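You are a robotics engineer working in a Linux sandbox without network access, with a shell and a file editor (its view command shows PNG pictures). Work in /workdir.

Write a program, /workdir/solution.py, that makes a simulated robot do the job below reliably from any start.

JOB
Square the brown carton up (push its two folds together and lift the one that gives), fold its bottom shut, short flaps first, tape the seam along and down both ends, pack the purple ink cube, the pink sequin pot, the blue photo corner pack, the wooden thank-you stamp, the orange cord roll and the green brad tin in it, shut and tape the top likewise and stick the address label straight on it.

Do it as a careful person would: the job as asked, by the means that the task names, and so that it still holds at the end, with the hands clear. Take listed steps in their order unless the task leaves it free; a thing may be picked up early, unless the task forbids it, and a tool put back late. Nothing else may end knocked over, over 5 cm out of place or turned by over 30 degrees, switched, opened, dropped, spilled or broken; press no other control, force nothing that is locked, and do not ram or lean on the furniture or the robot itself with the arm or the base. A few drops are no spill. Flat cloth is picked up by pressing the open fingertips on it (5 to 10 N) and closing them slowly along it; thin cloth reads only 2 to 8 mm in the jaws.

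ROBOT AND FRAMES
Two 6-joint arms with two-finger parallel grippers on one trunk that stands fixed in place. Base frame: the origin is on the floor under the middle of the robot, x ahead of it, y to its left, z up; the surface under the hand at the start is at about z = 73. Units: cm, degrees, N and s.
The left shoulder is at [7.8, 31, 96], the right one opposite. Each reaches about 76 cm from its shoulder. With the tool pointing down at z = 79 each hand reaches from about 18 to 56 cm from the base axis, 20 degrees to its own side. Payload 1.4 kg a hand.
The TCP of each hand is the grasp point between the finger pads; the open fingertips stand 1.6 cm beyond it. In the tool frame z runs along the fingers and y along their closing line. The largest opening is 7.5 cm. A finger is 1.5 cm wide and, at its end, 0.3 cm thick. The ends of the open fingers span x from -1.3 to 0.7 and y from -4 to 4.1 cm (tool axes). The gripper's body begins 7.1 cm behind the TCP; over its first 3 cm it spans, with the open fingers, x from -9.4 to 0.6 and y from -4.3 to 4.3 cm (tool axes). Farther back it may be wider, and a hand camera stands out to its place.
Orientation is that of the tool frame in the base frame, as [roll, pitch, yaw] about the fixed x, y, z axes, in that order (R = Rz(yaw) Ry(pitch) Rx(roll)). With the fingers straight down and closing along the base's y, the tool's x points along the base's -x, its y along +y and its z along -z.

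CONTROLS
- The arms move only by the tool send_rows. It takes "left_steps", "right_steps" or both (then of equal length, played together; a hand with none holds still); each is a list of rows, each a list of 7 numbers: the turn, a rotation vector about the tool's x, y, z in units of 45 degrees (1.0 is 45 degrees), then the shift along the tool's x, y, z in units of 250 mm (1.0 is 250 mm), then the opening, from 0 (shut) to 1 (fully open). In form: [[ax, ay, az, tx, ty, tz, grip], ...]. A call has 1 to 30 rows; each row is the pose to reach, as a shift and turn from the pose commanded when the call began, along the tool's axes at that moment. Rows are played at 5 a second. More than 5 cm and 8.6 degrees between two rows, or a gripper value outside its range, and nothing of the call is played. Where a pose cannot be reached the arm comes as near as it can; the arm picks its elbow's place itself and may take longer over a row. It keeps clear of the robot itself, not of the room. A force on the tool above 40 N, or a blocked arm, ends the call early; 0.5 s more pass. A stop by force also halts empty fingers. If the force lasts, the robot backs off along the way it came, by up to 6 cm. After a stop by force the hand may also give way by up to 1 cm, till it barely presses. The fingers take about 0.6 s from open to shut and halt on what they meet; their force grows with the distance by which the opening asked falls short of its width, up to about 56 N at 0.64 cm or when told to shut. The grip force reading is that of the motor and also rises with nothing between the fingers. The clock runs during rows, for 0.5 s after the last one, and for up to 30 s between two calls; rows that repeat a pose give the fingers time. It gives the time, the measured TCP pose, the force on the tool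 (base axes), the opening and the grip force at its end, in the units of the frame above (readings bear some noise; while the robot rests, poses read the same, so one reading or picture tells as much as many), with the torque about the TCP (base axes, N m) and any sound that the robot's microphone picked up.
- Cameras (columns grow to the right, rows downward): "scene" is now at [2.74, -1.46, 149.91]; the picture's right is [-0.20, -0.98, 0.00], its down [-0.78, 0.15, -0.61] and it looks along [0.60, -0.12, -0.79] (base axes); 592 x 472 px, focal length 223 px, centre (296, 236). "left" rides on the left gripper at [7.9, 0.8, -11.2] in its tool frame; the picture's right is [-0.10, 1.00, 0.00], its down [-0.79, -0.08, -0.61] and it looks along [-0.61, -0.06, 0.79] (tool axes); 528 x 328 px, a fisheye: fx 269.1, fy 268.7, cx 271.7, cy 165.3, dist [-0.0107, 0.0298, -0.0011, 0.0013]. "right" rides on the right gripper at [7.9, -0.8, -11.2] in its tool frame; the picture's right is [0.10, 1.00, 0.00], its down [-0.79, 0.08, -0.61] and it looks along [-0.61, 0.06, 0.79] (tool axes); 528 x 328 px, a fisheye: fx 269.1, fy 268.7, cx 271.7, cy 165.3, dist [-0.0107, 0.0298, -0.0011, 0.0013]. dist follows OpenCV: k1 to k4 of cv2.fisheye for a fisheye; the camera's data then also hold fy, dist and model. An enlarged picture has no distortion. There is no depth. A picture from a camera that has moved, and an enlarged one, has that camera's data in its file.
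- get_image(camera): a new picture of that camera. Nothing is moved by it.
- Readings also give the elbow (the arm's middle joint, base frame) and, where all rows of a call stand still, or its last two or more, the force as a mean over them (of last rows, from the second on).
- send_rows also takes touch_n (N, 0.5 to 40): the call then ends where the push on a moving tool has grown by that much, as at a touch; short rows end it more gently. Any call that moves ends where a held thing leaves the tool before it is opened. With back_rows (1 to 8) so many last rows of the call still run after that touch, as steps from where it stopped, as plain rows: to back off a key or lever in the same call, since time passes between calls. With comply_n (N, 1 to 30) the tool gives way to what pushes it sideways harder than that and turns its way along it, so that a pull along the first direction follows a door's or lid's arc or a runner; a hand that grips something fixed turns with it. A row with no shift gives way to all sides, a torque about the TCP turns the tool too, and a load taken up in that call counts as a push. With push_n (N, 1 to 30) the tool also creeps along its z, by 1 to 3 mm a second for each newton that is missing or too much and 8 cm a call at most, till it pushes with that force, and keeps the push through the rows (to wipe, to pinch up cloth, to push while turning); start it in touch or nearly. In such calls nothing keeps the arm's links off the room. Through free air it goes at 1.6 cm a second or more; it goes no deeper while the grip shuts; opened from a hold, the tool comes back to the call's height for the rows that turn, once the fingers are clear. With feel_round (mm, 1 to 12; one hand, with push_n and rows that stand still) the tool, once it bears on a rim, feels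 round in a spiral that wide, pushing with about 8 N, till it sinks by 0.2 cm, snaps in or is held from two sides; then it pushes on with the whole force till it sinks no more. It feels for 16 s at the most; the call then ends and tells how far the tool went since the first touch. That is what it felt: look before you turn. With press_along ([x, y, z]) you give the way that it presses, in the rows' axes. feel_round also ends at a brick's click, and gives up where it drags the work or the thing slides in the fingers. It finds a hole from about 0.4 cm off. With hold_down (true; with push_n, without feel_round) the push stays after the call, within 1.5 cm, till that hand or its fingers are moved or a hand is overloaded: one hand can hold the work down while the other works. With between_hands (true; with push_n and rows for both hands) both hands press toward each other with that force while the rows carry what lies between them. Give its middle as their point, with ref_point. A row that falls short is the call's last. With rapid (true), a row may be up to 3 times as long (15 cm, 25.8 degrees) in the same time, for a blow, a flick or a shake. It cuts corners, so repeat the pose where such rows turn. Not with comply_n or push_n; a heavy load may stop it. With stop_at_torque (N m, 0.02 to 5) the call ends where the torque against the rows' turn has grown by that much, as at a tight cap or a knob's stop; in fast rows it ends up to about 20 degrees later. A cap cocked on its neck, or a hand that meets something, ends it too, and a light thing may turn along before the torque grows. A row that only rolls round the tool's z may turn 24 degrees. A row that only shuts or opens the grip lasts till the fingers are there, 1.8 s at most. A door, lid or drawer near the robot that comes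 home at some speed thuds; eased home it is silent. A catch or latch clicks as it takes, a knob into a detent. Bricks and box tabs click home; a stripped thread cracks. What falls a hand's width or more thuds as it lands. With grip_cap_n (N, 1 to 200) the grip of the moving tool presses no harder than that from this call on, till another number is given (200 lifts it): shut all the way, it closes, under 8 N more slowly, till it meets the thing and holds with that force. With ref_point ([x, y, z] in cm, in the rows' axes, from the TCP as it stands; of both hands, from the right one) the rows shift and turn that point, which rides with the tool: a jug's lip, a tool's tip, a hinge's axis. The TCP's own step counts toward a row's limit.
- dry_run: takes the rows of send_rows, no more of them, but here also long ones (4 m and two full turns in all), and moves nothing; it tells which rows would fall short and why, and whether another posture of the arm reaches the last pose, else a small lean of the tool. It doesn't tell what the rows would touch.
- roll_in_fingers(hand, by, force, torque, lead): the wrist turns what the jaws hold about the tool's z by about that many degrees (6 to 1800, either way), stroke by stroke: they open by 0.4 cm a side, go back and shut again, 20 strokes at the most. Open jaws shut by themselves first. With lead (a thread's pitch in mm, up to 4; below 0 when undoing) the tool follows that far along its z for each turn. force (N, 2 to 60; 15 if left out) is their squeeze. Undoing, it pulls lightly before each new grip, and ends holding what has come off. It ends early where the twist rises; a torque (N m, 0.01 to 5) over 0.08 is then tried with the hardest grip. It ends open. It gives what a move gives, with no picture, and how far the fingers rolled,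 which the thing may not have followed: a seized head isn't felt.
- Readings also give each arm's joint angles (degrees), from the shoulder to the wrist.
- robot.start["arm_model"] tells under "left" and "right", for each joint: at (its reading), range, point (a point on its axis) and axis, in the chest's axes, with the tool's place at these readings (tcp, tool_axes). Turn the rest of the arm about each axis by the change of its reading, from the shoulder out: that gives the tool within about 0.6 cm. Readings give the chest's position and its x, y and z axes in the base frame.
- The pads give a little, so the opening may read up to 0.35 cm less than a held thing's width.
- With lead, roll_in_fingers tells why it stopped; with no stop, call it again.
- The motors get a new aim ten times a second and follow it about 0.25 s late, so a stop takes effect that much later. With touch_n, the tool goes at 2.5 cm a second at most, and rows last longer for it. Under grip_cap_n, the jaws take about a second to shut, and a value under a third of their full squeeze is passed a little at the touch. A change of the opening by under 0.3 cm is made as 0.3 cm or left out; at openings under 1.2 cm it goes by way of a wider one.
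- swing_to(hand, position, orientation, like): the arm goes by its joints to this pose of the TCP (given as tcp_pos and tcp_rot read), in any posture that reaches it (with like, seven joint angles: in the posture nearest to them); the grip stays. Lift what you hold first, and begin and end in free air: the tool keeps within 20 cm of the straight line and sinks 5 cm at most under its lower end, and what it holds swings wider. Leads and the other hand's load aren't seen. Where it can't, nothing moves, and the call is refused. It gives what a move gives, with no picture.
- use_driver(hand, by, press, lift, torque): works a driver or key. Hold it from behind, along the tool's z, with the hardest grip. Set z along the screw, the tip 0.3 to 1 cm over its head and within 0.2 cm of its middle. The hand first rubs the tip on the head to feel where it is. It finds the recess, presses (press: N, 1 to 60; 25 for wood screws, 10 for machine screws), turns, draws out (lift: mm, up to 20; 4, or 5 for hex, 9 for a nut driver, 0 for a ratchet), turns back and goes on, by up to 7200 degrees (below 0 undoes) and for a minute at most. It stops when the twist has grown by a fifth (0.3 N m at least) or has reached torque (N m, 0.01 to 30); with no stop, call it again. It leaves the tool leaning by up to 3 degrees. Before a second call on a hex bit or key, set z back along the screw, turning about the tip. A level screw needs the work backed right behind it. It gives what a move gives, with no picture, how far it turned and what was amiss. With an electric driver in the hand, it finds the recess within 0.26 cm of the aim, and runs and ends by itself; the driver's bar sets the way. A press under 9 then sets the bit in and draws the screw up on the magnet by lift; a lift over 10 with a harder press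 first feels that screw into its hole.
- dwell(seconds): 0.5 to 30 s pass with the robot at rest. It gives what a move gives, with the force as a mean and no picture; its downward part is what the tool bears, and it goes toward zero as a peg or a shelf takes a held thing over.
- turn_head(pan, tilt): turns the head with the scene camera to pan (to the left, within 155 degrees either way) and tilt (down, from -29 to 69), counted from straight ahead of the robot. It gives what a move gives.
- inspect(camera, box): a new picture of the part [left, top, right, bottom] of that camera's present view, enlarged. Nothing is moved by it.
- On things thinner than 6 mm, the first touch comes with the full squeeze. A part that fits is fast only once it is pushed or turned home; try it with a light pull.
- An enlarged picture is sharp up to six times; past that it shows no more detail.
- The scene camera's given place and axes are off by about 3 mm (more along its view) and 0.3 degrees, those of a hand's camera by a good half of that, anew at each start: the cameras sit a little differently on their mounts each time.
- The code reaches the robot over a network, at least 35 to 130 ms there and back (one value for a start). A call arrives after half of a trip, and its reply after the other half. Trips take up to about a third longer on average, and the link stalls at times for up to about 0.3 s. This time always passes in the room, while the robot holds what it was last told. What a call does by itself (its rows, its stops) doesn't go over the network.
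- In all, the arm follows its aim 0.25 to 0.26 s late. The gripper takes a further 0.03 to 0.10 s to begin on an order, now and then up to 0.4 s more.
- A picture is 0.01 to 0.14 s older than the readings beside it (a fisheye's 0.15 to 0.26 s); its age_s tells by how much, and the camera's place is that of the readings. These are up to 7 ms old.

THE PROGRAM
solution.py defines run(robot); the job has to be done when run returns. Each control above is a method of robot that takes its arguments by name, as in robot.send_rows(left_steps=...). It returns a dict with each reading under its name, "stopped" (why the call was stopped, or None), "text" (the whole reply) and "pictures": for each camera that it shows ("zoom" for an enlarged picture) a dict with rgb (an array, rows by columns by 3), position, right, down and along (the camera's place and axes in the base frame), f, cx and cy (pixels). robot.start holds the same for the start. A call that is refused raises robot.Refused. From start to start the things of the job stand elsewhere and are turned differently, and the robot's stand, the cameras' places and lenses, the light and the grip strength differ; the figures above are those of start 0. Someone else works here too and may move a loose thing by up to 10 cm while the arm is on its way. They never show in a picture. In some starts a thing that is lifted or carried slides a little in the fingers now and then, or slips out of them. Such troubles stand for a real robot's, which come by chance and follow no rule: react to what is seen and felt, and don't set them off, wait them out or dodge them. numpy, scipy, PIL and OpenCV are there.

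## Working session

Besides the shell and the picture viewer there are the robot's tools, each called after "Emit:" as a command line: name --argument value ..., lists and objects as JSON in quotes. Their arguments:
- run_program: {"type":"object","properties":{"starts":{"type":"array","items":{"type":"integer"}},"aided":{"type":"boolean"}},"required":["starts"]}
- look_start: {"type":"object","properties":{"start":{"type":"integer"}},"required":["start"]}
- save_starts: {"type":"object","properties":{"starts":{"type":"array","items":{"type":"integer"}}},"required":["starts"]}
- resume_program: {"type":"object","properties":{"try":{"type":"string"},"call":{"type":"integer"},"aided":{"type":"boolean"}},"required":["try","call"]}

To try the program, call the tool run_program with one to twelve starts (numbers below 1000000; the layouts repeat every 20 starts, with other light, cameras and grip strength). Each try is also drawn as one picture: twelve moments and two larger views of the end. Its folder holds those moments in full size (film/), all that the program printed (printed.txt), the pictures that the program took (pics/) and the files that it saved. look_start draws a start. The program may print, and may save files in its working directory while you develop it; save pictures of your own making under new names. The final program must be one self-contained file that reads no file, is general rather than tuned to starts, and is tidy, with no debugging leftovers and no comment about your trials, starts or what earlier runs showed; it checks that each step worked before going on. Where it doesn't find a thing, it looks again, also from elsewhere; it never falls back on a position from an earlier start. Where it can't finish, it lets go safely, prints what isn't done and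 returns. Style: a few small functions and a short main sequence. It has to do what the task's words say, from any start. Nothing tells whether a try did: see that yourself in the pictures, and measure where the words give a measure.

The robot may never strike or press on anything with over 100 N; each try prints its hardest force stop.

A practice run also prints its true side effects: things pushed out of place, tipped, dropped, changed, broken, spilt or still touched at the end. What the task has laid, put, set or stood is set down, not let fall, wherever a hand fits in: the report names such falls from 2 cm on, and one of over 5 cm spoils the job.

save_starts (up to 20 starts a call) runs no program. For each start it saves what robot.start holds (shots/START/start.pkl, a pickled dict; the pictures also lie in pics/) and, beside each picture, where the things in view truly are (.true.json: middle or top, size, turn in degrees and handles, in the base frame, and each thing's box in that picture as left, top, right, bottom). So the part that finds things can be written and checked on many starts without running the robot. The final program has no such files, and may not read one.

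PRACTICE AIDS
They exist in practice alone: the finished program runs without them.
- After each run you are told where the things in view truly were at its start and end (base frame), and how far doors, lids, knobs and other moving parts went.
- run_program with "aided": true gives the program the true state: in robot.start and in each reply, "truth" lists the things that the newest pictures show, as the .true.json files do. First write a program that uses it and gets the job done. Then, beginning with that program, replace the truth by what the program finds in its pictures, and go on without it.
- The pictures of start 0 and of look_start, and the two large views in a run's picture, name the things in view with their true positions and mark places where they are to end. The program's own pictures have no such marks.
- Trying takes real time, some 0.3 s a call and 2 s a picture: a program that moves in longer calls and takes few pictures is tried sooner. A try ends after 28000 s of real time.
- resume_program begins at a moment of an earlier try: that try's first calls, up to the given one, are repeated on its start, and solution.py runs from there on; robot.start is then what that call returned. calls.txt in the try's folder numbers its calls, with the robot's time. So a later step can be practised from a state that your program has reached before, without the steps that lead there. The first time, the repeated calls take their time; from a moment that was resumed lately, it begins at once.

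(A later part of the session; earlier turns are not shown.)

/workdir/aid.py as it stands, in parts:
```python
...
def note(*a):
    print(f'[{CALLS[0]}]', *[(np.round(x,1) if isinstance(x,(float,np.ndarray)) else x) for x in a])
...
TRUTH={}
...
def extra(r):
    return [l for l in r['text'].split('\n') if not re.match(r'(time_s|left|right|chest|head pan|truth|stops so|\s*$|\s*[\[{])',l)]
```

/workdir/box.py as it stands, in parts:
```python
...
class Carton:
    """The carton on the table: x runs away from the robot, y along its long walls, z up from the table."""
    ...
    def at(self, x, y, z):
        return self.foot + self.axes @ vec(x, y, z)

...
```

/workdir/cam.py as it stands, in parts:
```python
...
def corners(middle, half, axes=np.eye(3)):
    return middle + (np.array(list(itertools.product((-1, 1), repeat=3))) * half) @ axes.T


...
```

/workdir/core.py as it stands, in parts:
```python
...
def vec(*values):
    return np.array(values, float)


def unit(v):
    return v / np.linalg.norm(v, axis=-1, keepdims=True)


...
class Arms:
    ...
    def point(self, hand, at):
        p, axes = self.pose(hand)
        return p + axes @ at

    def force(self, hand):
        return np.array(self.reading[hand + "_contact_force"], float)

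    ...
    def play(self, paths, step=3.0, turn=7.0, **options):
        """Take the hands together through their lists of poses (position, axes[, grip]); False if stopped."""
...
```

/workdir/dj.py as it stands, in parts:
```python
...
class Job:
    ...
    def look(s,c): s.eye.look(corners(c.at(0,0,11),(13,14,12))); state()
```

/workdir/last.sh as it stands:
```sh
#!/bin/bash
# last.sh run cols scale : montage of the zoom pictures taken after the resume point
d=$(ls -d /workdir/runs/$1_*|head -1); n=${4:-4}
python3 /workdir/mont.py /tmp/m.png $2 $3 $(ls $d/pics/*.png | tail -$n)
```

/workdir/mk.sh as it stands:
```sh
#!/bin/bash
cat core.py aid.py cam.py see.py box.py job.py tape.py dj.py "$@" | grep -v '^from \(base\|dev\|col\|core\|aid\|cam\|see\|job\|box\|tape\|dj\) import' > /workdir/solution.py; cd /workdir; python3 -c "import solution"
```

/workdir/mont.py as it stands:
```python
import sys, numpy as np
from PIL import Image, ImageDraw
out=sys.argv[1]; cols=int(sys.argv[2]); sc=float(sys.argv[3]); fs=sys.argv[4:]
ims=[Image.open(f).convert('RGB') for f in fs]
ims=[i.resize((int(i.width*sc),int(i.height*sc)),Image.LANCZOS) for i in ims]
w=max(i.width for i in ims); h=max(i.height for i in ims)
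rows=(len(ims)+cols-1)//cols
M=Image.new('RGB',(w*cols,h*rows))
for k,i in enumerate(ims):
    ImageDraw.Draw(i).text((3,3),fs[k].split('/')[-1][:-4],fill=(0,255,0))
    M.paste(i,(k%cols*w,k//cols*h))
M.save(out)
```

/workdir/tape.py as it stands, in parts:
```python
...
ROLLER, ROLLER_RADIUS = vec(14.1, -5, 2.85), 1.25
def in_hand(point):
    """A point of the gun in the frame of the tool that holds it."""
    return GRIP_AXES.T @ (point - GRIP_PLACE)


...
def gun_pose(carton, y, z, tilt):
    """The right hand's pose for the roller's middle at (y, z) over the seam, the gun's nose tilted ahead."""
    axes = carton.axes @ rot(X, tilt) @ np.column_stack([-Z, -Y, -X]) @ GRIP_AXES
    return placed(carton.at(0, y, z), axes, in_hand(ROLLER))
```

Emit:
resume_program --try "056_start1" --call 125 --aided true

```text
start 1: the program ran to its end; ended at 245 s after 22 calls; force stops 0; side effects: swap carton front bottom is still touched; swap gun is still touched; swap carton back bottom is still touched; picture: runs/057_start1/film.png
truly, at the start (base frame, cm): brown carton middle [41.7, -12.7, 73.2], turned -106.0 degrees; purple ink cube middle [35.2, 30.9, 74.6], turned -102.0 degrees; brown carton inside top [37.4, -11.5, 80.8], turned -106.0 degrees; pink sequin pot middle [34.1, 23.4, 74.8], turned -97.0 degrees; blue photo corner pack middle [33.0, 15.9, 74.7], turned -101.0 degrees; wooden thank-you stamp middle [42.7, 29.8, 74.7], turned -96.0 degrees; orange cord roll middle [41.6, 22.3, 74.9], turned -100.0 degrees; green brad tin middle [40.5, 14.8, 74.5], turned -95.0 degrees; address label middle [55.6, 11.2, 80.5], turned -80.0 degrees; brown carton left bottom flap middle [34.5, -7.0, 73.8], turned to 0.0 degrees (shut 90.0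, open 0.0); brown carton front bottom flap middle [33.2, -10.2, 73.2], turned to 0.0 degrees (shut 90.0, open 0.0); brown carton left wall middle [42.7, -9.3, 73.8], turned to 2.0 degrees (shut 90.0, open 0.0); brown carton back bottom flap middle [29.0, -24.6, 74.1], turned to 0.0 degrees (shut 90.0, open 0.0); supplies tray middle [37.9, 22.8, 73.5], turned -98.0 degrees; brown carton back wall middle [37.5, -27.1, 74.1], turned to 178.0 degrees (shut 90.0, open 0.0); brown carton left top flap middle [50.8, -11.7, 73.8], turned to 0.0 degrees (shut 90.0, open 0.0)
truly, at the end (base frame, cm): brown carton middle [27.6, -17.1, 85.6], turned -93.0 degrees; purple ink cube middle [35.2, 30.9, 74.6], turned -102.0 degrees; brown carton inside top [35.3, -17.5, 90.1], turned -93.0 degrees; pink sequin pot middle [34.1, 23.4, 74.8], turned -97.0 degrees; blue photo corner pack middle [33.0, 15.9, 74.7], turned -101.0 degrees; wooden thank-you stamp middle [42.7, 29.8, 74.7], turned -96.0 degrees; orange cord roll middle [41.6, 22.3, 74.9], turned -100.0 degrees; green brad tin middle [40.5, 14.8, 74.5], turned -95.0 degrees; address label middle [55.6, 11.2, 80.5], turned -80.0 degrees; brown carton left bottom flap middle [35.7, -10.2, 90.3], turned to 90.2 degrees (shut 90.0, open 0.0); brown carton front bottom flap middle [31.4, -17.3, 90.7], turned to 90.3 degrees (shut 90.0, open 0.0); brown carton back bottom flap middle [39.2, -17.8, 91.2], turned to 83.0 degrees (shut 90.0, open 0.0); teal tape gun middle [33.1, -30.9, 106.5], turned -88.0 degrees; brown carton left wall middle [36.0, -6.4, 85.6], turned to 89.8 degrees (shut 90.0, open 0.0); brown carton right bottom flap middle [34.9, -24.9, 90.3], turned to 90.2 degrees (shut 90.0, open 0.0); brown carton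 back wall middle [43.0, -18.0, 85.6], turned to 90.2 degrees (shut 90.0, open 0.0)
truly, parts that move: brown carton left bottom flap turns from 90 (shut) to 0 (open) degrees: 0 at the start, 0 to 90.2 on the way, 90.2 at the end; brown carton front bottom flap turns from 90 (shut) to 0 (open) degrees: 0 at the start, 0 to 90.3 on the way, 90.3 at the end; brown carton left wall turns from 90 (shut) to 0 (open) degrees: 2 at the start, 2 to 89.9 on the way, 89.8 at the end; brown carton back bottom flap turns from 90 (shut) to 0 (open) degrees: 0 at the start, 0 to 83 on the way, 83 at the end; brown carton back wall turns from 90 (shut) to 0 (open) degrees: 178 at the start, 90.1 to 178 on the way, 90.2 at the end; brown carton left top flap turns from 90 (shut) to 0 (open) degrees: 0 at the start, 0 to 0 on the way, -0 at the end; brown carton right bottom flap turns from 90 (shut) to 0 (open) degrees: 90.1 at the start, 90.1 to 90.2 on the way, 90.2 at the end
2 -14.1  -6. ] F [ 0.8 -1.7  0.7] off [ 1.3 -0.8  0.9] 
[126]  C[27.8, -17.2, 85.6] yaw-93 tilt90 lbf=90 fbf=90 bbf=83 rbf=90 w 88.4
[127] -13 -6.0 15 at [ -0.1 -13.2  -5.9] F [ 0.7 -0.4  0.5] off [ 1.4 -0.6  0.9] 
[127]  C[27.8, -17.2, 85.6] yaw-93 tilt90 lbf=90 fbf=90 bbf=83 rbf=90 w 88.4
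[128] -12.6 -6.0 15 at [ -0.2 -12.6  -6.1] F [-0.1 -0.9  1.1] off [ 1.6 -0.2  1. ] 
[128]  C[27.8, -17.2, 85.6] yaw-93 tilt90 lbf=90 fbf=90 bbf=83 rbf=90 w 88.4
[129] -12.6 -6.0 15 at [ -0.  -12.1  -6.1] F [ 0.1 -1.6  0.4] off [1.6 0.1 1. ] 
[129]  C[27.8, -17.2, 85.6] yaw-93 tilt90 lbf=90 fbf=90 bbf=83 rbf=90 w 88.4
[130] -12.6 -6.0 15 at [ -0.  -11.9  -6.1] F [ 0.  -1.7 -1.1] off [1.6 0.4 1.1] 
[130]  C[27.8, -17.2, 85.6] yaw-93 tilt90 lbf=90 fbf=90 bbf=83 rbf=90 w 88.4
[131] -12.6 -5.0 15 at [  0.2 -11.8  -5.1] F [ 0.2 -0.6 -1.1] off [1.5 0.9 1.2] 
[131]  C[27.8, -17.2, 85.6] yaw-93 tilt90 lbf=90 fbf=90 bbf=83 rbf=90 w 88.4
[133] -12.6 -3.5 15 at [  0.2 -11.8  -3.5] F [ 0.1 -0.4 -0.5] off [1.4 1.3 1.2] 
[133]  C[27.8, -17.2, 85.6] yaw-93 tilt90 lbf=90 fbf=90 bbf=83 rbf=90 w 88.4
[134] -12.6 -2.0 15 at [  0.3 -11.7  -2.1] F [-0.4 -1.6 -0.4] off [1.2 1.7 1.2] 
[134]  C[27.8, -17.2, 85.6] yaw-93 tilt90 lbf=90 fbf=90 bbf=83 rbf=90 w 88.4
[136] -12.6 -0.5 15 at [  0.1 -11.7  -0.6] F [-1.  -1.5 -1.6] off [1.1 2.  1.4] 
[136]  C[27.8, -17.2, 85.6] yaw-93 tilt90 lbf=90 fbf=90 bbf=83 rbf=90 w 88.4
[137] -12.3 0.6 15 at [  0.1 -11.7   0.6] F [-0.8 -4.   0. ] off [1.  2.  1.1] 
[137]  C[27.8, -17.2, 85.6] yaw-93 tilt90 lbf=90 fbf=90 bbf=83 rbf=90 w 88.4
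[138] -11.7 1.3 12 at [  0.2 -11.1   1.4] F [-0.2 -1.8 -0.1] off [0.8 1.7 0.7] 
[138]  C[27.8, -17.2, 85.6] yaw-93 tilt90 lbf=90 fbf=90 bbf=83 rbf=90 w 88.4
[140] -10.5 1.2 10 at [  0.4 -11.    1.2] F [-0.7 -5.1  4.8] off [0.5 2.1 0.4] 
[140]  C[27.8, -17.2, 85.6] yaw-93 tilt90 lbf=90 fbf=90 bbf=83 rbf=90 w 88.4
[141] -9 1.2 10 at [  0.8 -10.8   1.1] F [-1.  -5.5  6.8] off [-0.1  2.9  0.3] 
[141]  C[27.8, -17.2, 85.6] yaw-93 tilt90 lbf=90 fbf=90 bbf=83 rbf=90 w 88.4
[142] -7 1.2 10 at [  0.8 -10.4   1.1] F [ 0.3 -8.   7.3] off [-0.6  3.7  0.1] 
[142]  C[27.8, -17.2, 85.6] yaw-93 tilt90 lbf=90 fbf=90 bbf=83 rbf=90 w 88.7
[144] -5 1.2 10 at [ 0.5 -9.5  1.1] F [  0.2 -10.3   7.3] off [-0.8  4.5  0. ] 
[144]  C[27.8, -17.1, 85.6] yaw-93 tilt90 lbf=90 fbf=90 bbf=83 rbf=90 w 89.9
[145] -3 1.2 10 at [ 0.  -8.9  0.7] F [  0.4 -12.   10.6] off [-0.5  5.3  0.1] 
[145]  C[27.6, -17.1, 85.6] yaw-93 tilt90 lbf=90 fbf=90 bbf=83 rbf=90 w 89.8
```

```bash
cd /workdir && ./last.sh 057 3 .8 6
```

```text
(no output)
```

View /tmp/m.png

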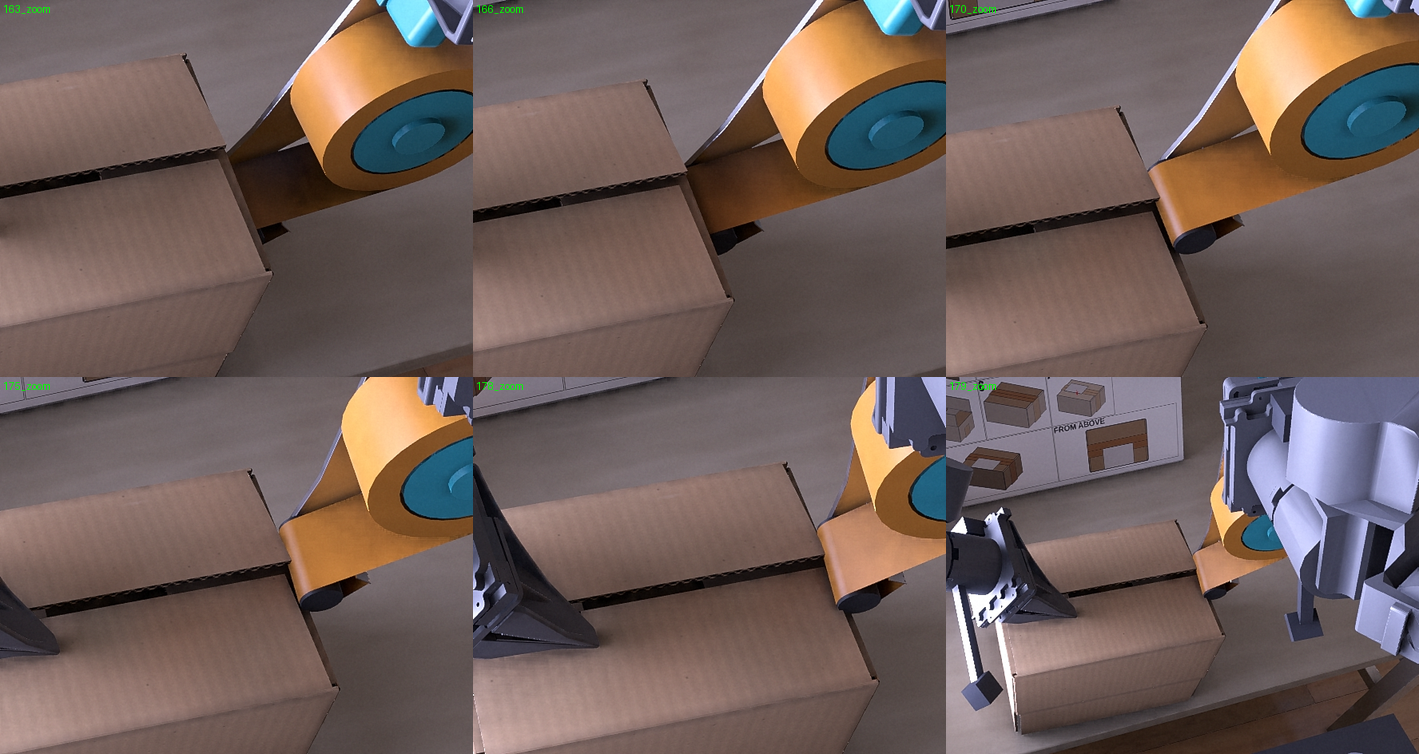

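```bash
cd /workdir && cat > tdev.py <<'E'
from dj import *
class Taper:
    def __init__(s,job,c,off):
        s.job,s.c,s.off=job,c,np.array(off,float); s.top=c.rim+.27
    def go(s,y,z,g,n=None,F=0,pic=False,x=0):
        arms,c=s.job.arms,s.c; at=in_hand(ROLLER)
        p,R=gun_pose(c,y,s.top+z,g); p=p+x*c.axes@X
        arms.play({'right':[(p+s.off,R)]},1)
        e=p+R@at-arms.point('right',at); f=arms.force('right')+4.2*Z
        if n is not None:
            n=c.axes@unit(vec(*n)); e=e-n*(e@n)+n*np.clip((f@n-F)/(6 if abs(n[2])<.5 else 12),-.6,.6)
        s.off=s.off+np.clip(.8*e,-.8,.8)
        note(y,z,g,'at',c.axes.T@(arms.point('right',at)-c.at(0,0,s.top)),'F',f,'off',s.off,extra(arms.reading) or '',end='') if 0 else None
        note(y,z,g,'at',c.axes.T@(arms.point('right',at)-c.at(0,0,s.top)),'F',f,'off',s.off,*extra(arms.reading),brief())
        if pic: s.job.eye.look(corners(c.at(0,y,s.top+z),(6,9,5)))
def brief():
    T=TRUTH['_now']; t=T.get('brown carton',{})
    return f"C{t.get('centre')} {t.get('yaw')} {t.get('tilt')} "+' '.join(f"{k.split()[2][0]}{t['now']:.0f}" for k,t in T.items() if 'flap' in k and k.split()[2] in('front','back') and t['now']>5)
E
sed -i 's/dj.py "\$@"/dj.py tdev.py "$@"/; s/tape\\|dj/tape\\|tdev\\|dj/' mk.sh
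cat > t1.py <<'E'
from tdev import *
def run(robot):
    job=Job(robot,'057_start1',137); arms=job.arms
    c=Carton(35.45,-17.75,-3,1); t=Taper(job,c,[1,1.6,1.2])
    t.go(-12,2,15); t.go(-11,3,15,pic=True); t.go(-9.5,3,15,pic=True); t.go(-9,2,15)
    for y in (-9,-9,-8,-7,-5,-3,-1): t.go(y,1.25,15,(0,0,1),9,y in(-8,-5,-1))
    job.eye.look(corners(c.at(0,-5,20),(13,14,12)))
E
./mk.sh t1.py
```

```text
(no output)
```

Emit:
resume_program --try "057_start1" --call 137 --aided true

```text
start 1: the program ran to its end; ended at 249 s after 17 calls; force stops 0; side effects: swap carton front bottom is still touched; swap gun is still touched; picture: runs/058_start1/film.png
truly, at the start (base frame, cm): brown carton middle [41.7, -12.7, 73.2], turned -106.0 degrees; purple ink cube middle [35.2, 30.9, 74.6], turned -102.0 degrees; brown carton inside top [37.4, -11.5, 80.8], turned -106.0 degrees; pink sequin pot middle [34.1, 23.4, 74.8], turned -97.0 degrees; blue photo corner pack middle [33.0, 15.9, 74.7], turned -101.0 degrees; wooden thank-you stamp middle [42.7, 29.8, 74.7], turned -96.0 degrees; orange cord roll middle [41.6, 22.3, 74.9], turned -100.0 degrees; green brad tin middle [40.5, 14.8, 74.5], turned -95.0 degrees; address label middle [55.6, 11.2, 80.5], turned -80.0 degrees; brown carton left bottom flap middle [34.5, -7.0, 73.8], turned to 0.0 degrees (shut 90.0, open 0.0); brown carton front bottom flap middle [33.2, -10.2, 73.2], turned to 0.0 degrees (shut 90.0, open 0.0); brown carton left wall middle [42.7, -9.3, 73.8], turned to 2.0 degrees (shut 90.0, open 0.0); brown carton back bottom flap middle [29.0, -24.6, 74.1], turned to 0.0 degrees (shut 90.0, open 0.0); supplies tray middle [37.9, 22.8, 73.5], turned -98.0 degrees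; brown carton back wall middle [37.5, -27.1, 74.1], turned to 178.0 degrees (shut 90.0, open 0.0); brown carton left top flap middle [50.8, -11.7, 73.8], turned to 0.0 degrees (shut 90.0, open 0.0)
truly, at the end (base frame, cm): brown carton middle [27.7, -17.2, 85.6], turned -93.0 degrees; purple ink cube middle [35.2, 30.9, 74.6], turned -102.0 degrees; brown carton inside top [35.4, -17.6, 90.1], turned -93.0 degrees; pink sequin pot middle [34.1, 23.4, 74.8], turned -97.0 degrees; blue photo corner pack middle [33.0, 15.9, 74.7], turned -101.0 degrees; wooden thank-you stamp middle [42.7, 29.8, 74.7], turned -96.0 degrees; orange cord roll middle [41.6, 22.3, 74.9], turned -100.0 degrees; green brad tin middle [40.5, 14.8, 74.5], turned -95.0 degrees; address label middle [55.6, 11.2, 80.5], turned -80.0 degrees; brown carton left bottom flap middle [35.7, -10.4, 90.3], turned to 90.2 degrees (shut 90.0, open 0.0); brown carton front bottom flap middle [31.6, -17.4, 90.7], turned to 90.3 degrees (shut 90.0, open 0.0); brown carton back bottom flap middle [39.3, -18.2, 90.7], turned to 90.0 degrees (shut 90.0, open 0.0); teal tape gun middle [34.1, -27.5, 104.5], turned 79.0 degrees; brown carton left wall middle [36.0, -6.6, 85.6], turned to 88.4 degrees (shut 90.0, open 0.0); brown carton right bottom flap middle [35.1, -25.1, 90.3], turned to 90.1 degrees (shut 90.0, open 0.0); brown carton back wall middle [43.1, -18.4, 85.6], turned to 91.6 degrees (shut 90.0, open 0.0)
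truly, parts that move: brown carton left bottom flap turns from 90 (shut) to 0 (open) degrees: 0 at the start, 0 to 90.2 on the way, 90.2 at the end; brown carton front bottom flap turns from 90 (shut) to 0 (open) degrees: 0 at the start, 0 to 90.3 on the way, 90.3 at the end; brown carton left wall turns from 90 (shut) to 0 (open) degrees: 2 at the start, 2 to 88.4 on the way, 88.4 at the end; brown carton back bottom flap turns from 90 (shut) to 0 (open) degrees: 0 at the start, 0 to 90.3 on the way, 90 at the end; brown carton back wall turns from 90 (shut) to 0 (open) degrees: 178 at the start, 91.6 to 178 on the way, 91.6 at the end; brown carton left top flap turns from 90 (shut) to 0 (open) degrees: 0 at the start, 0 to 0 on the way, 0 at the end; brown carton right bottom flap turns from 90 (shut) to 0 (open) degrees: 90.1 at the start, 90.1 to 90.1 on the way, 90.1 at the end
[138] -12 2 15 at [ -0.2 -11.3   1.8] F [-0.2 -0.5 -1.6] off [1.1 1.  1.4] C[27.8, -17.2, 85.6] -93.0 90 f90 b83
[139] -11 3 15 at [ -0.4 -10.    3.3] F [-0.5  0.9 -1.8] off [1.4 0.2 1.1] C[27.8, -17.2, 85.6] -93.0 90 f90 b83
[141] -9.5 3 15 at [-0.2 -8.8  3.2] F [-0.7 -0.3  1.4] off [ 1.5 -0.3  1. ] C[27.8, -17.2, 85.6] -93.0 90 f90 b83
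[143] -9 2 15 at [ 0.5 -8.6  2.6] F [ 0.  -1.4  4.6] off [ 1.1 -0.6  0.5] C[27.8, -17.2, 85.6] -93.0 90 f90 b86
[144] -9 1.2 15 at [ 0.9 -8.7  2.1] F [0.4 0.4 6.7] off [ 0.4 -0.8  0.3] heard: rip C[27.8, -17.2, 85.6] -93.0 90 f90 b90
[145] -9 1.2 15 at [ 0.5 -8.9  2.1] F [1.7 0.1 4.6] off [ 0.  -0.9  0. ] C[27.8, -17.2, 85.6] -93.0 90 f90 b90
[146] -8 1.2 15 at [ 0.5 -8.2  2. ] F [ 0.1 -1.5  6.8] off [-0.4 -0.7 -0.1] heard: rip C[27.7, -17.2, 85.6] -93.0 90 f90 b90
[148] -7 1.2 15 at [ 0.4 -7.2  2. ] F [ 1.1 -1.4  5.6] off [-0.7 -0.5 -0.4] C[27.7, -17.2, 85.6] -93.0 90 f90 b90
[149] -5 1.2 15 at [ 0.2 -5.1  2. ] F [ 0.1 -1.8  8.3] off [-0.9 -0.4 -0.4] heard: rip C[27.7, -17.2, 85.6] -93.0 90 f90 b90
[151] -3 1.2 15 at [ 0.1 -2.8  2. ] F [ 1.1 -1.4  6.6] off [-1.  -0.6 -0.6] heard: rip C[27.7, -17.2, 85.6] -93.0 90 f90 b90
[152] -1 1.2 15 at [-0.1 -0.9  1.9] F [ 0.6 -1.5  6.2] off [-0.9 -0.7 -0.8] heard: rip C[27.7, -17.2, 85.6] -93.0 90 f90 b90
```

```bash
cd /workdir && ./last.sh 058 3 .8 6
```

```text
(no output)
```

View /tmp/m.png

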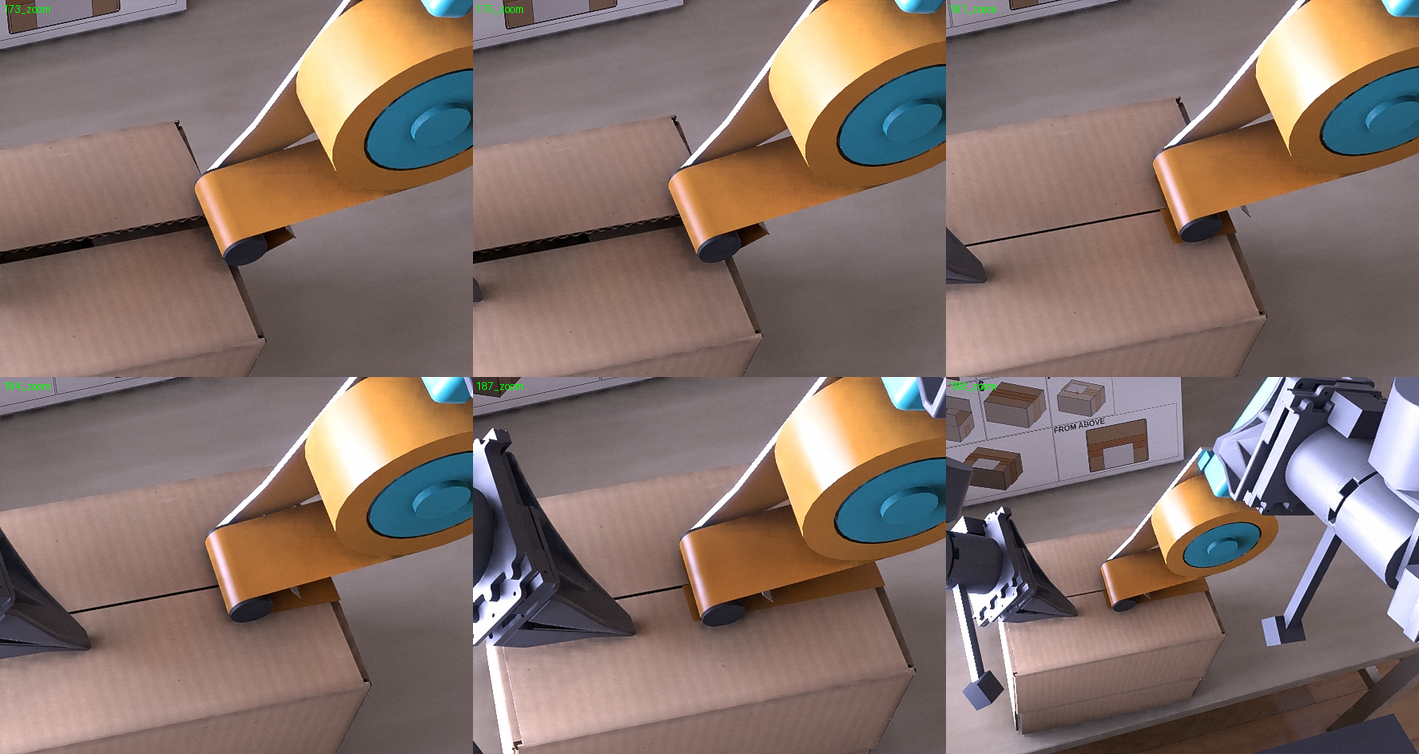

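```bash
cd /workdir && ls && wc -l *.py
```

```text
aid.py
base.py
box.py
cam.py
col.py
core.py
dev.py
dj.py
e1.py
e10.py
e11.py
e12.py
e13.py
e14.py
e15.py
e2.py
e3.py
e4.py
e5.py
e6.py
e7.py
e8.py
e9.py
fit.py
g.py
g2.py
g3.py
g4.py
g5.py
g6.py
g7.py
job.py
kin.py
last.sh
lib0.py
mk.sh
mont.py
pics
rooms
runs
s1.py
see.py
shots
solution.py
start0
t1.py
t2.py
tape.py
tdev.py
top.py
v1.py
    47 aid.py
   146 base.py
    27 box.py
    40 cam.py
    83 col.py
   282 core.py
    40 dev.py
    21 dj.py
    24 e1.py
    61 e10.py
    38 e11.py
    39 e12.py
    31 e13.py
    39 e14.py
    40 e15.py
    17 e2.py
    27 e3.py
    41 e4.py
    35 e5.py
    43 e6.py
    28 e7.py
    47 e8.py
    65 e9.py
    10 fit.py
    17 g.py
    17 g2.py
    27 g3.py
    18 g4.py
    19 g5.py
    13 g6.py
    20 g7.py
   300 job.py
    21 kin.py
     5 lib0.py
    12 mont.py
    14 s1.py
   105 see.py
   884 solution.py
     7 t1.py
     7 t2.py
    46 tape.py
    18 tdev.py
    17 top.py
    17 v1.py
  2855 total
```

```bash
cd /workdir && cat core.py
```

```text
import itertools

import cv2
import numpy as np
from scipy import ndimage, optimize
from scipy.spatial.transform import Rotation

X, Y, Z = np.eye(3)
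TABLE = 73.0
HANDS = ("left", "right")
SIDE = {"left": 1, "right": -1}


class Failed(Exception):
    """A step of the job did not work."""


# ---------------------------------------------------------------- geometry

def vec(*values):
    return np.array(values, float)


def unit(v):
    return v / np.linalg.norm(v, axis=-1, keepdims=True)


def rot(axis, degrees):
    return Rotation.from_rotvec(np.multiply.outer(np.radians(degrees), axis)).as_matrix()


def turn_between(a, b):
    return np.degrees(Rotation.from_matrix(a.T @ b).magnitude())


def sin(degrees):
    return np.sin(np.radians(degrees))


def cos(degrees):
    return np.cos(np.radians(degrees))


def heading(v):
    return np.degrees(np.arctan2(v[..., 1], v[..., 0]))


def wrap(degrees, period=360):
    return (degrees + period / 2) % period - period / 2


DOWN = rot(Y, 180)


def tool(yaw=0, lean=0, pitch=0, roll=0):
    """Fingers down, rolled, their tips pitched ahead and leant to the left, all turned by yaw."""
    return rot(Z, yaw) @ rot(X, lean) @ rot(Y, -pitch) @ DOWN @ rot(Z, roll)


# ---------------------------------------------------------------- the arms' model

LIMITS = vec((-148, 173), (-88, 118), (2, 175), (-88, 88), (2, 178), (-118, 118))
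STIFFNESS = vec(250, 250, 250, 12.5, 12.5, 10)
UPPER_ARM, FOREARM, WRIST_LINK, WRIST = 26.4, 25.224, 7.4, vec(-4.4, 0, -16.63)
PARK = {"left": vec(-10, -35, 120, 75, 90, 0), "right": vec(-65, -20, 110, 70, 90, 0)}


def forward(hand, q):
    """Tool position and axes, and points along the arm, for arrays of joint angles."""
    s = -SIDE[hand]
    q1, q2, q3, q4, q5, q6 = np.moveaxis(np.asarray(q, float)[..., None], -2, 0)
    out, across = cos(q1) * X + sin(s * q1) * Y, cos(q1) * Y - sin(s * q1) * X

    def rising(angle):
        return cos(angle) * out + sin(angle) * Z

    shoulder = vec(6, -30 * s, 96) + 2 * out
    elbow = shoulder + UPPER_ARM * rising(90 - q2)
    joint = elbow + FOREARM * rising(103.76 - q2 - q3)
    link, up = rising(90 - q2 - q3 - q4), rising(180 - q2 - q3 - q4)
    wrist = joint + WRIST_LINK * link
    z = sin(q5) * link + s * cos(q5) * across
    x = np.cross(up, z) * sin(s * q6) - up * cos(q6)
    axes = np.stack([x, np.cross(z, x), z], -1)
    back = elbow + 5 * rising(180 - q2 - q3)
    arm = [wrist, wrist + 5.5 * up, joint, (joint + wrist + 5 * up) / 2, (elbow + back) / 2]
    arm += [joint + (back - joint) * t for t in (.25, .5, .75)]
    return wrist - axes @ WRIST, axes, np.stack(arm, -2)


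def inverse(hand, p, axes):
    """Joint angles for arrays of tool poses, and the degrees left to the nearest limit."""
    s = -SIDE[hand]
    w = p + axes @ WRIST - vec(6, -30 * s, 96)
    out = unit(w * (1, 1, 0))
    x, y, z = np.moveaxis(axes, -1, 0)
    pitch = np.degrees(np.arctan2(-z[..., 2], (z * out).sum(-1)))
    up = sin(pitch)[..., None] * out + cos(pitch)[..., None] * Z
    r = (w * out).sum(-1) - 2 - WRIST_LINK * cos(pitch)
    h = w[..., 2] + WRIST_LINK * sin(pitch)
    d = np.hypot(r, h)
    bend = np.arccos(np.clip((d * d + UPPER_ARM ** 2 - FOREARM ** 2) / (2 * d * UPPER_ARM), -1, 1))
    q2 = 90 - np.degrees(np.arctan2(h, r) + bend)
    q3 = 103.76 - q2 - np.degrees(np.arctan2(h - UPPER_ARM * cos(q2), r - UPPER_ARM * sin(q2)))
    q5 = np.degrees(np.arccos(np.clip(s * (z * np.cross(Z, out)).sum(-1), -1, 1)))
    q6 = np.degrees(np.arctan2(s * (y * up).sum(-1), -(x * up).sum(-1)))
    q = np.stack([s * heading(w), q2, q3, wrap(pitch - q2 - q3 + 90), q5, q6], -1)
    margin = np.minimum(q - LIMITS[:, 0], LIMITS[:, 1] - q).min(-1)
    return q, np.minimum(margin, (51.2 - d) * 10)


def braced(hand, p, axes, *loads):
    """The pose to command so that the soft arm stays at (p, axes) while it exerts (force, tool point) loads."""
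    q = inverse(hand, p, axes)[0]
    places, frames, _ = forward(hand, q + np.degrees(1e-4) * np.eye(6))
    torque = sum((places + frames @ at - p - axes @ at) @ force for force, at in loads) * 100
    return forward(hand, np.clip(q + np.degrees(torque / STIFFNESS), LIMITS[:, 0] + .5, LIMITS[:, 1] - .5))[:2]


def balls(hand, q, grip, extra=()):
    """The arm and the hand, without the fingertips, as balls: their middles and radii."""
    p, axes, arm = forward(hand, q)
    parts = [(-4.4, 0, -10, 3.1), (-4.4, 0, -13, 3.1), (-8.2, 0, -9.3, 1.7), (8, 0, -11.7, 2), (3.5, 0, -11.7, 1)]
    parts += [(x, y, -7, 1.3) for x in (-8.4, -4.4, -.6) for y in (-3.1, 0, 3.1)]
    for s, (x, z, radius) in itertools.product((1, -1), ((-8.3, -5.8, 1.3), (-.7, -5.8, 1.3), (-4.6, -3.6, .9), (-.4, -3.3, .9))):
        parts.append((x, s * (grip * 3.75 + radius), z, radius))
    parts = np.array(parts + list(extra))
    middles = p[..., None, :] + np.einsum("...ij,kj->...ki", axes, parts[:, :3])
    return np.concatenate([middles, arm], -2), np.concatenate([parts[:, 3], (3.3, 4.2, 4.5, 4, 6, 4, 4.2, 4.5)])


def block(middle, half, axes=np.eye(3)):
    return np.asarray(middle, float), np.asarray(half, float), axes


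def clearance(middles, radii, blocks):
    """The least gap between the balls and the blocks."""
    gaps = []
    for middle, half, axes in blocks:
        d = np.abs((middles - middle) @ axes) - half
        gaps.append((np.linalg.norm(np.maximum(d, 0), axis=-1) + np.minimum(d.max(-1), 0) - radii).min(-1))
    return np.min(gaps, 0)


def easiest(hand, options, poses, grip, blocks, cost=lambda *option: 0, extra=(), room=1.5):
    """Of all combinations of options, the one whose poses(...) keep best within reach and clear of the blocks."""
    options = list(itertools.product(*options))
    paths = [poses(*option) for option in options]
    q, margin = inverse(hand, *(np.array([[pose[i] for pose in path] for path in paths]) for i in (0, 1)))
    margin, gap = margin.min(-1), clearance(*balls(hand, q, grip, extra), blocks).min(-1)
    score = np.array([cost(*option) for option in options], float)
    score += np.maximum(0, 15 - margin) * 2 + np.maximum(0, 4 - margin) * 50
    score += np.maximum(0, room - gap) * 30 + np.maximum(0, .4 - gap) * 200
    best = int(np.argmin(score))
    note("easiest", hand, options[best], "margin", margin[best].round(), "gap", gap[best].round(1))
    return options[best]


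def free_way(hand, start, goal, grip, blocks, extra=()):
    """Joint angles from start to goal, by way of the posture that keeps the way short and clear."""
    extra = list(extra) + [(-.3, s * grip * 3.75, .6, 1.2) for s in (1, -1)]
    random = np.random.default_rng(0)
    vias = start + (goal - start) * random.uniform(.1, .9, (240, 1))
    vias += random.normal(size=(240, 6)) * (25, 30, 30, 25, 15, 15) * np.linspace(0, 1.3, 240)[:, None]
    vias = np.clip(vias, LIMITS[:, 0] + (0, 30, 25, 3, 10, 3), LIMITS[:, 1] - (0, 0, 20, 3, 10, 3))[:, None]
    t = np.linspace(0, 1, 13)[1:, None]
    ways = np.concatenate([start + (vias - start) * t, vias + (goal - vias) * t], 1)
    middles, radii = balls(hand, ways, grip, extra)
    length = np.linalg.norm(np.diff(middles[..., [0, -9], :], axis=1), axis=-1).sum((1, 2))
    lack = np.maximum(0, 4 - clearance(middles, radii, blocks))
    cramped = np.maximum(0, 24 - np.linalg.norm(middles[..., -8, :2] - (6, 30 * SIDE[hand]), axis=-1)).max(1)
    cramped += np.maximum(0, 3 - inverse(hand, *forward(hand, ways)[:2])[1]).max(1)
    best = int(np.argmin(length / 2 + (lack ** 2).sum(1) * 3 + lack.max(1) * 30 + cramped * 10))
    if lack[best].max() > 3: note("TIGHT way", hand, 4 - lack[best].max(), lack[best].argmax())
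    return ways[best]


# ---------------------------------------------------------------- moving

class Arms:
    """The robot, with the pose and the grip that each hand was last told."""

    def __init__(self, robot):
        self.robot, self.reading = robot, robot.start
        self.aim = {hand: self.pose(hand) for hand in HANDS}
        self.grip = {hand: min(1.0, self.opening(hand) / 7.5) for hand in HANDS}

    def call(self, name, **arguments):
        reply = getattr(self.robot, name)(**arguments)
        if "left_tcp_pos" in reply:
            self.reading = reply
        return reply

    def pose(self, hand):
        axes = Rotation.from_euler("xyz", self.reading[hand + "_tcp_rot"], degrees=True).as_matrix()
        return np.array(self.reading[hand + "_tcp_pos"], float), axes

    def point(self, hand, at):
        p, axes = self.pose(hand)
        return p + axes @ at

    def force(self, hand):
        return np.array(self.reading[hand + "_contact_force"], float)

    def opening(self, hand):
        return self.reading[hand + "_opening"]

    def play(self, paths, step=3.0, turn=7.0, **options):
        """Take the hands together through their lists of poses (position, axes[, grip]); False if stopped."""
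        count = max(len(path) for path in paths.values())
        rows = {hand: [(*self.aim[hand], self.grip[hand])] for hand in paths}
        for i in range(count):
            legs = {hand: (rows[hand][-1], path[min(i, len(path) - 1)]) for hand, path in paths.items()}
            parts = max(max(np.linalg.norm(b[0] - a[0]) / step, turn_between(a[1], b[1]) / turn) for a, b in legs.values())
            parts = max(1, int(np.ceil(parts)))
            for hand, (a, b) in legs.items():
                swing = Rotation.from_matrix(a[1].T @ b[1]).as_rotvec()
                for t in np.arange(1, parts + 1) / parts:
                    axes = a[1] @ Rotation.from_rotvec(swing * t).as_matrix()
                    rows[hand].append((a[0] + (b[0] - a[0]) * t, axes, b[2] if len(b) > 2 else a[2]))
        check_rows(rows)
        for first in range(1, len(next(iter(rows.values()))), 30):
            steps = {}
            for hand in paths:
                (p0, axes0), chunk = self.aim[hand], rows[hand][first:first + 30]
                steps[hand + "_steps"] = [
                    [*(Rotation.from_matrix(axes0.T @ axes).as_rotvec(degrees=True) / 45).tolist(),
                     *(axes0.T @ (p - p0) / 25).tolist(), float(grip)] for p, axes, grip in chunk]
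                self.aim[hand], self.grip[hand] = chunk[-1][:2], chunk[-1][2]
            reply = self.call("send_rows", **steps, **options)
            if reply["stopped"] or "out of reach" in reply["text"]:
                note("STOPPED", reply["stopped"] or re.findall(".*out of reach.*", reply["text"]))
                before, self.aim = self.aim, {hand: self.pose(hand) for hand in HANDS}
                for hand in set(HANDS) - set(paths):
                    if np.linalg.norm(before[hand][0] - self.aim[hand][0]) > 1:
                        self.play({hand: [before[hand]]}, 1)
                return False
        return True

    def shift(self, step=3.0, **shifts):
        return self.play({hand: [(self.aim[hand][0] + by, self.aim[hand][1])] for hand, by in shifts.items()}, step)

    def jaws(self, **grips):
        return self.play({hand: [(*self.aim[hand], grip)] * 3 for hand, grip in grips.items()})

    def travel(self, goals, blocks, extra=()):
        """Bring the hands through free air to their goals (position, axes, grip)."""
        paths = {}
        for hand, (p, axes, grip) in goals.items():
            ends = inverse(hand, *self.aim[hand])[0], inverse(hand, p, axes)[0]
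            way = free_way(hand, *ends, max(grip, self.grip[hand]), blocks, extra if hand == "right" else ())
            paths[hand] = [(*pose, grip) for pose in zip(*forward(hand, way)[:2])]
        if not self.play(paths, 4.5, 8.0):
            raise Failed("an arm met something on its way")

    def park(self, blocks, *hands):
        self.travel({hand: (*forward(hand, PARK[hand])[:2], self.grip[hand]) for hand in hands or HANDS}, blocks)

    def settle(self, goals, tolerance=.12):
        """Correct the commands for sag and friction until the hands read as at their goals (position, axes)."""
        for _ in range(3):
            errors = {hand: goal[0] - self.pose(hand)[0] for hand, goal in goals.items()}
            errors = {hand: error for hand, error in errors.items() if np.linalg.norm(error) > tolerance}
            if errors:
                self.shift(**{hand: np.clip(error * .8, -1, 1) for hand, error in errors.items()})

    def track(self, goals, at, offsets):
        """Move to the goals plus the offsets, and add to these what the tools' points `at` still fall short."""
        moved = self.play({hand: [(p + offsets[hand], axes)] for hand, (p, axes) in goals.items()}, 1.5)
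        for hand, (p, axes) in goals.items():
            offsets[hand] = offsets[hand] + np.clip(.8 * (p + axes @ at[hand] - self.point(hand, at[hand])), -.8, .8)
        return moved

    def touch_down(self, hand, reach=3.0):
        """Lower the hand until it no longer follows; the height that it then reads."""
        for _ in range(int(reach / .4)):
            before = self.pose(hand)[0][2]
            self.shift(**{hand: -.4 * Z})
            height = self.pose(hand)[0][2]
            if self.force(hand)[2] > 3.5 and before - height < .22 and height > self.aim[hand][0][2] + .1:
                return height
        raise Failed("a hand did not find the surface under it")
```

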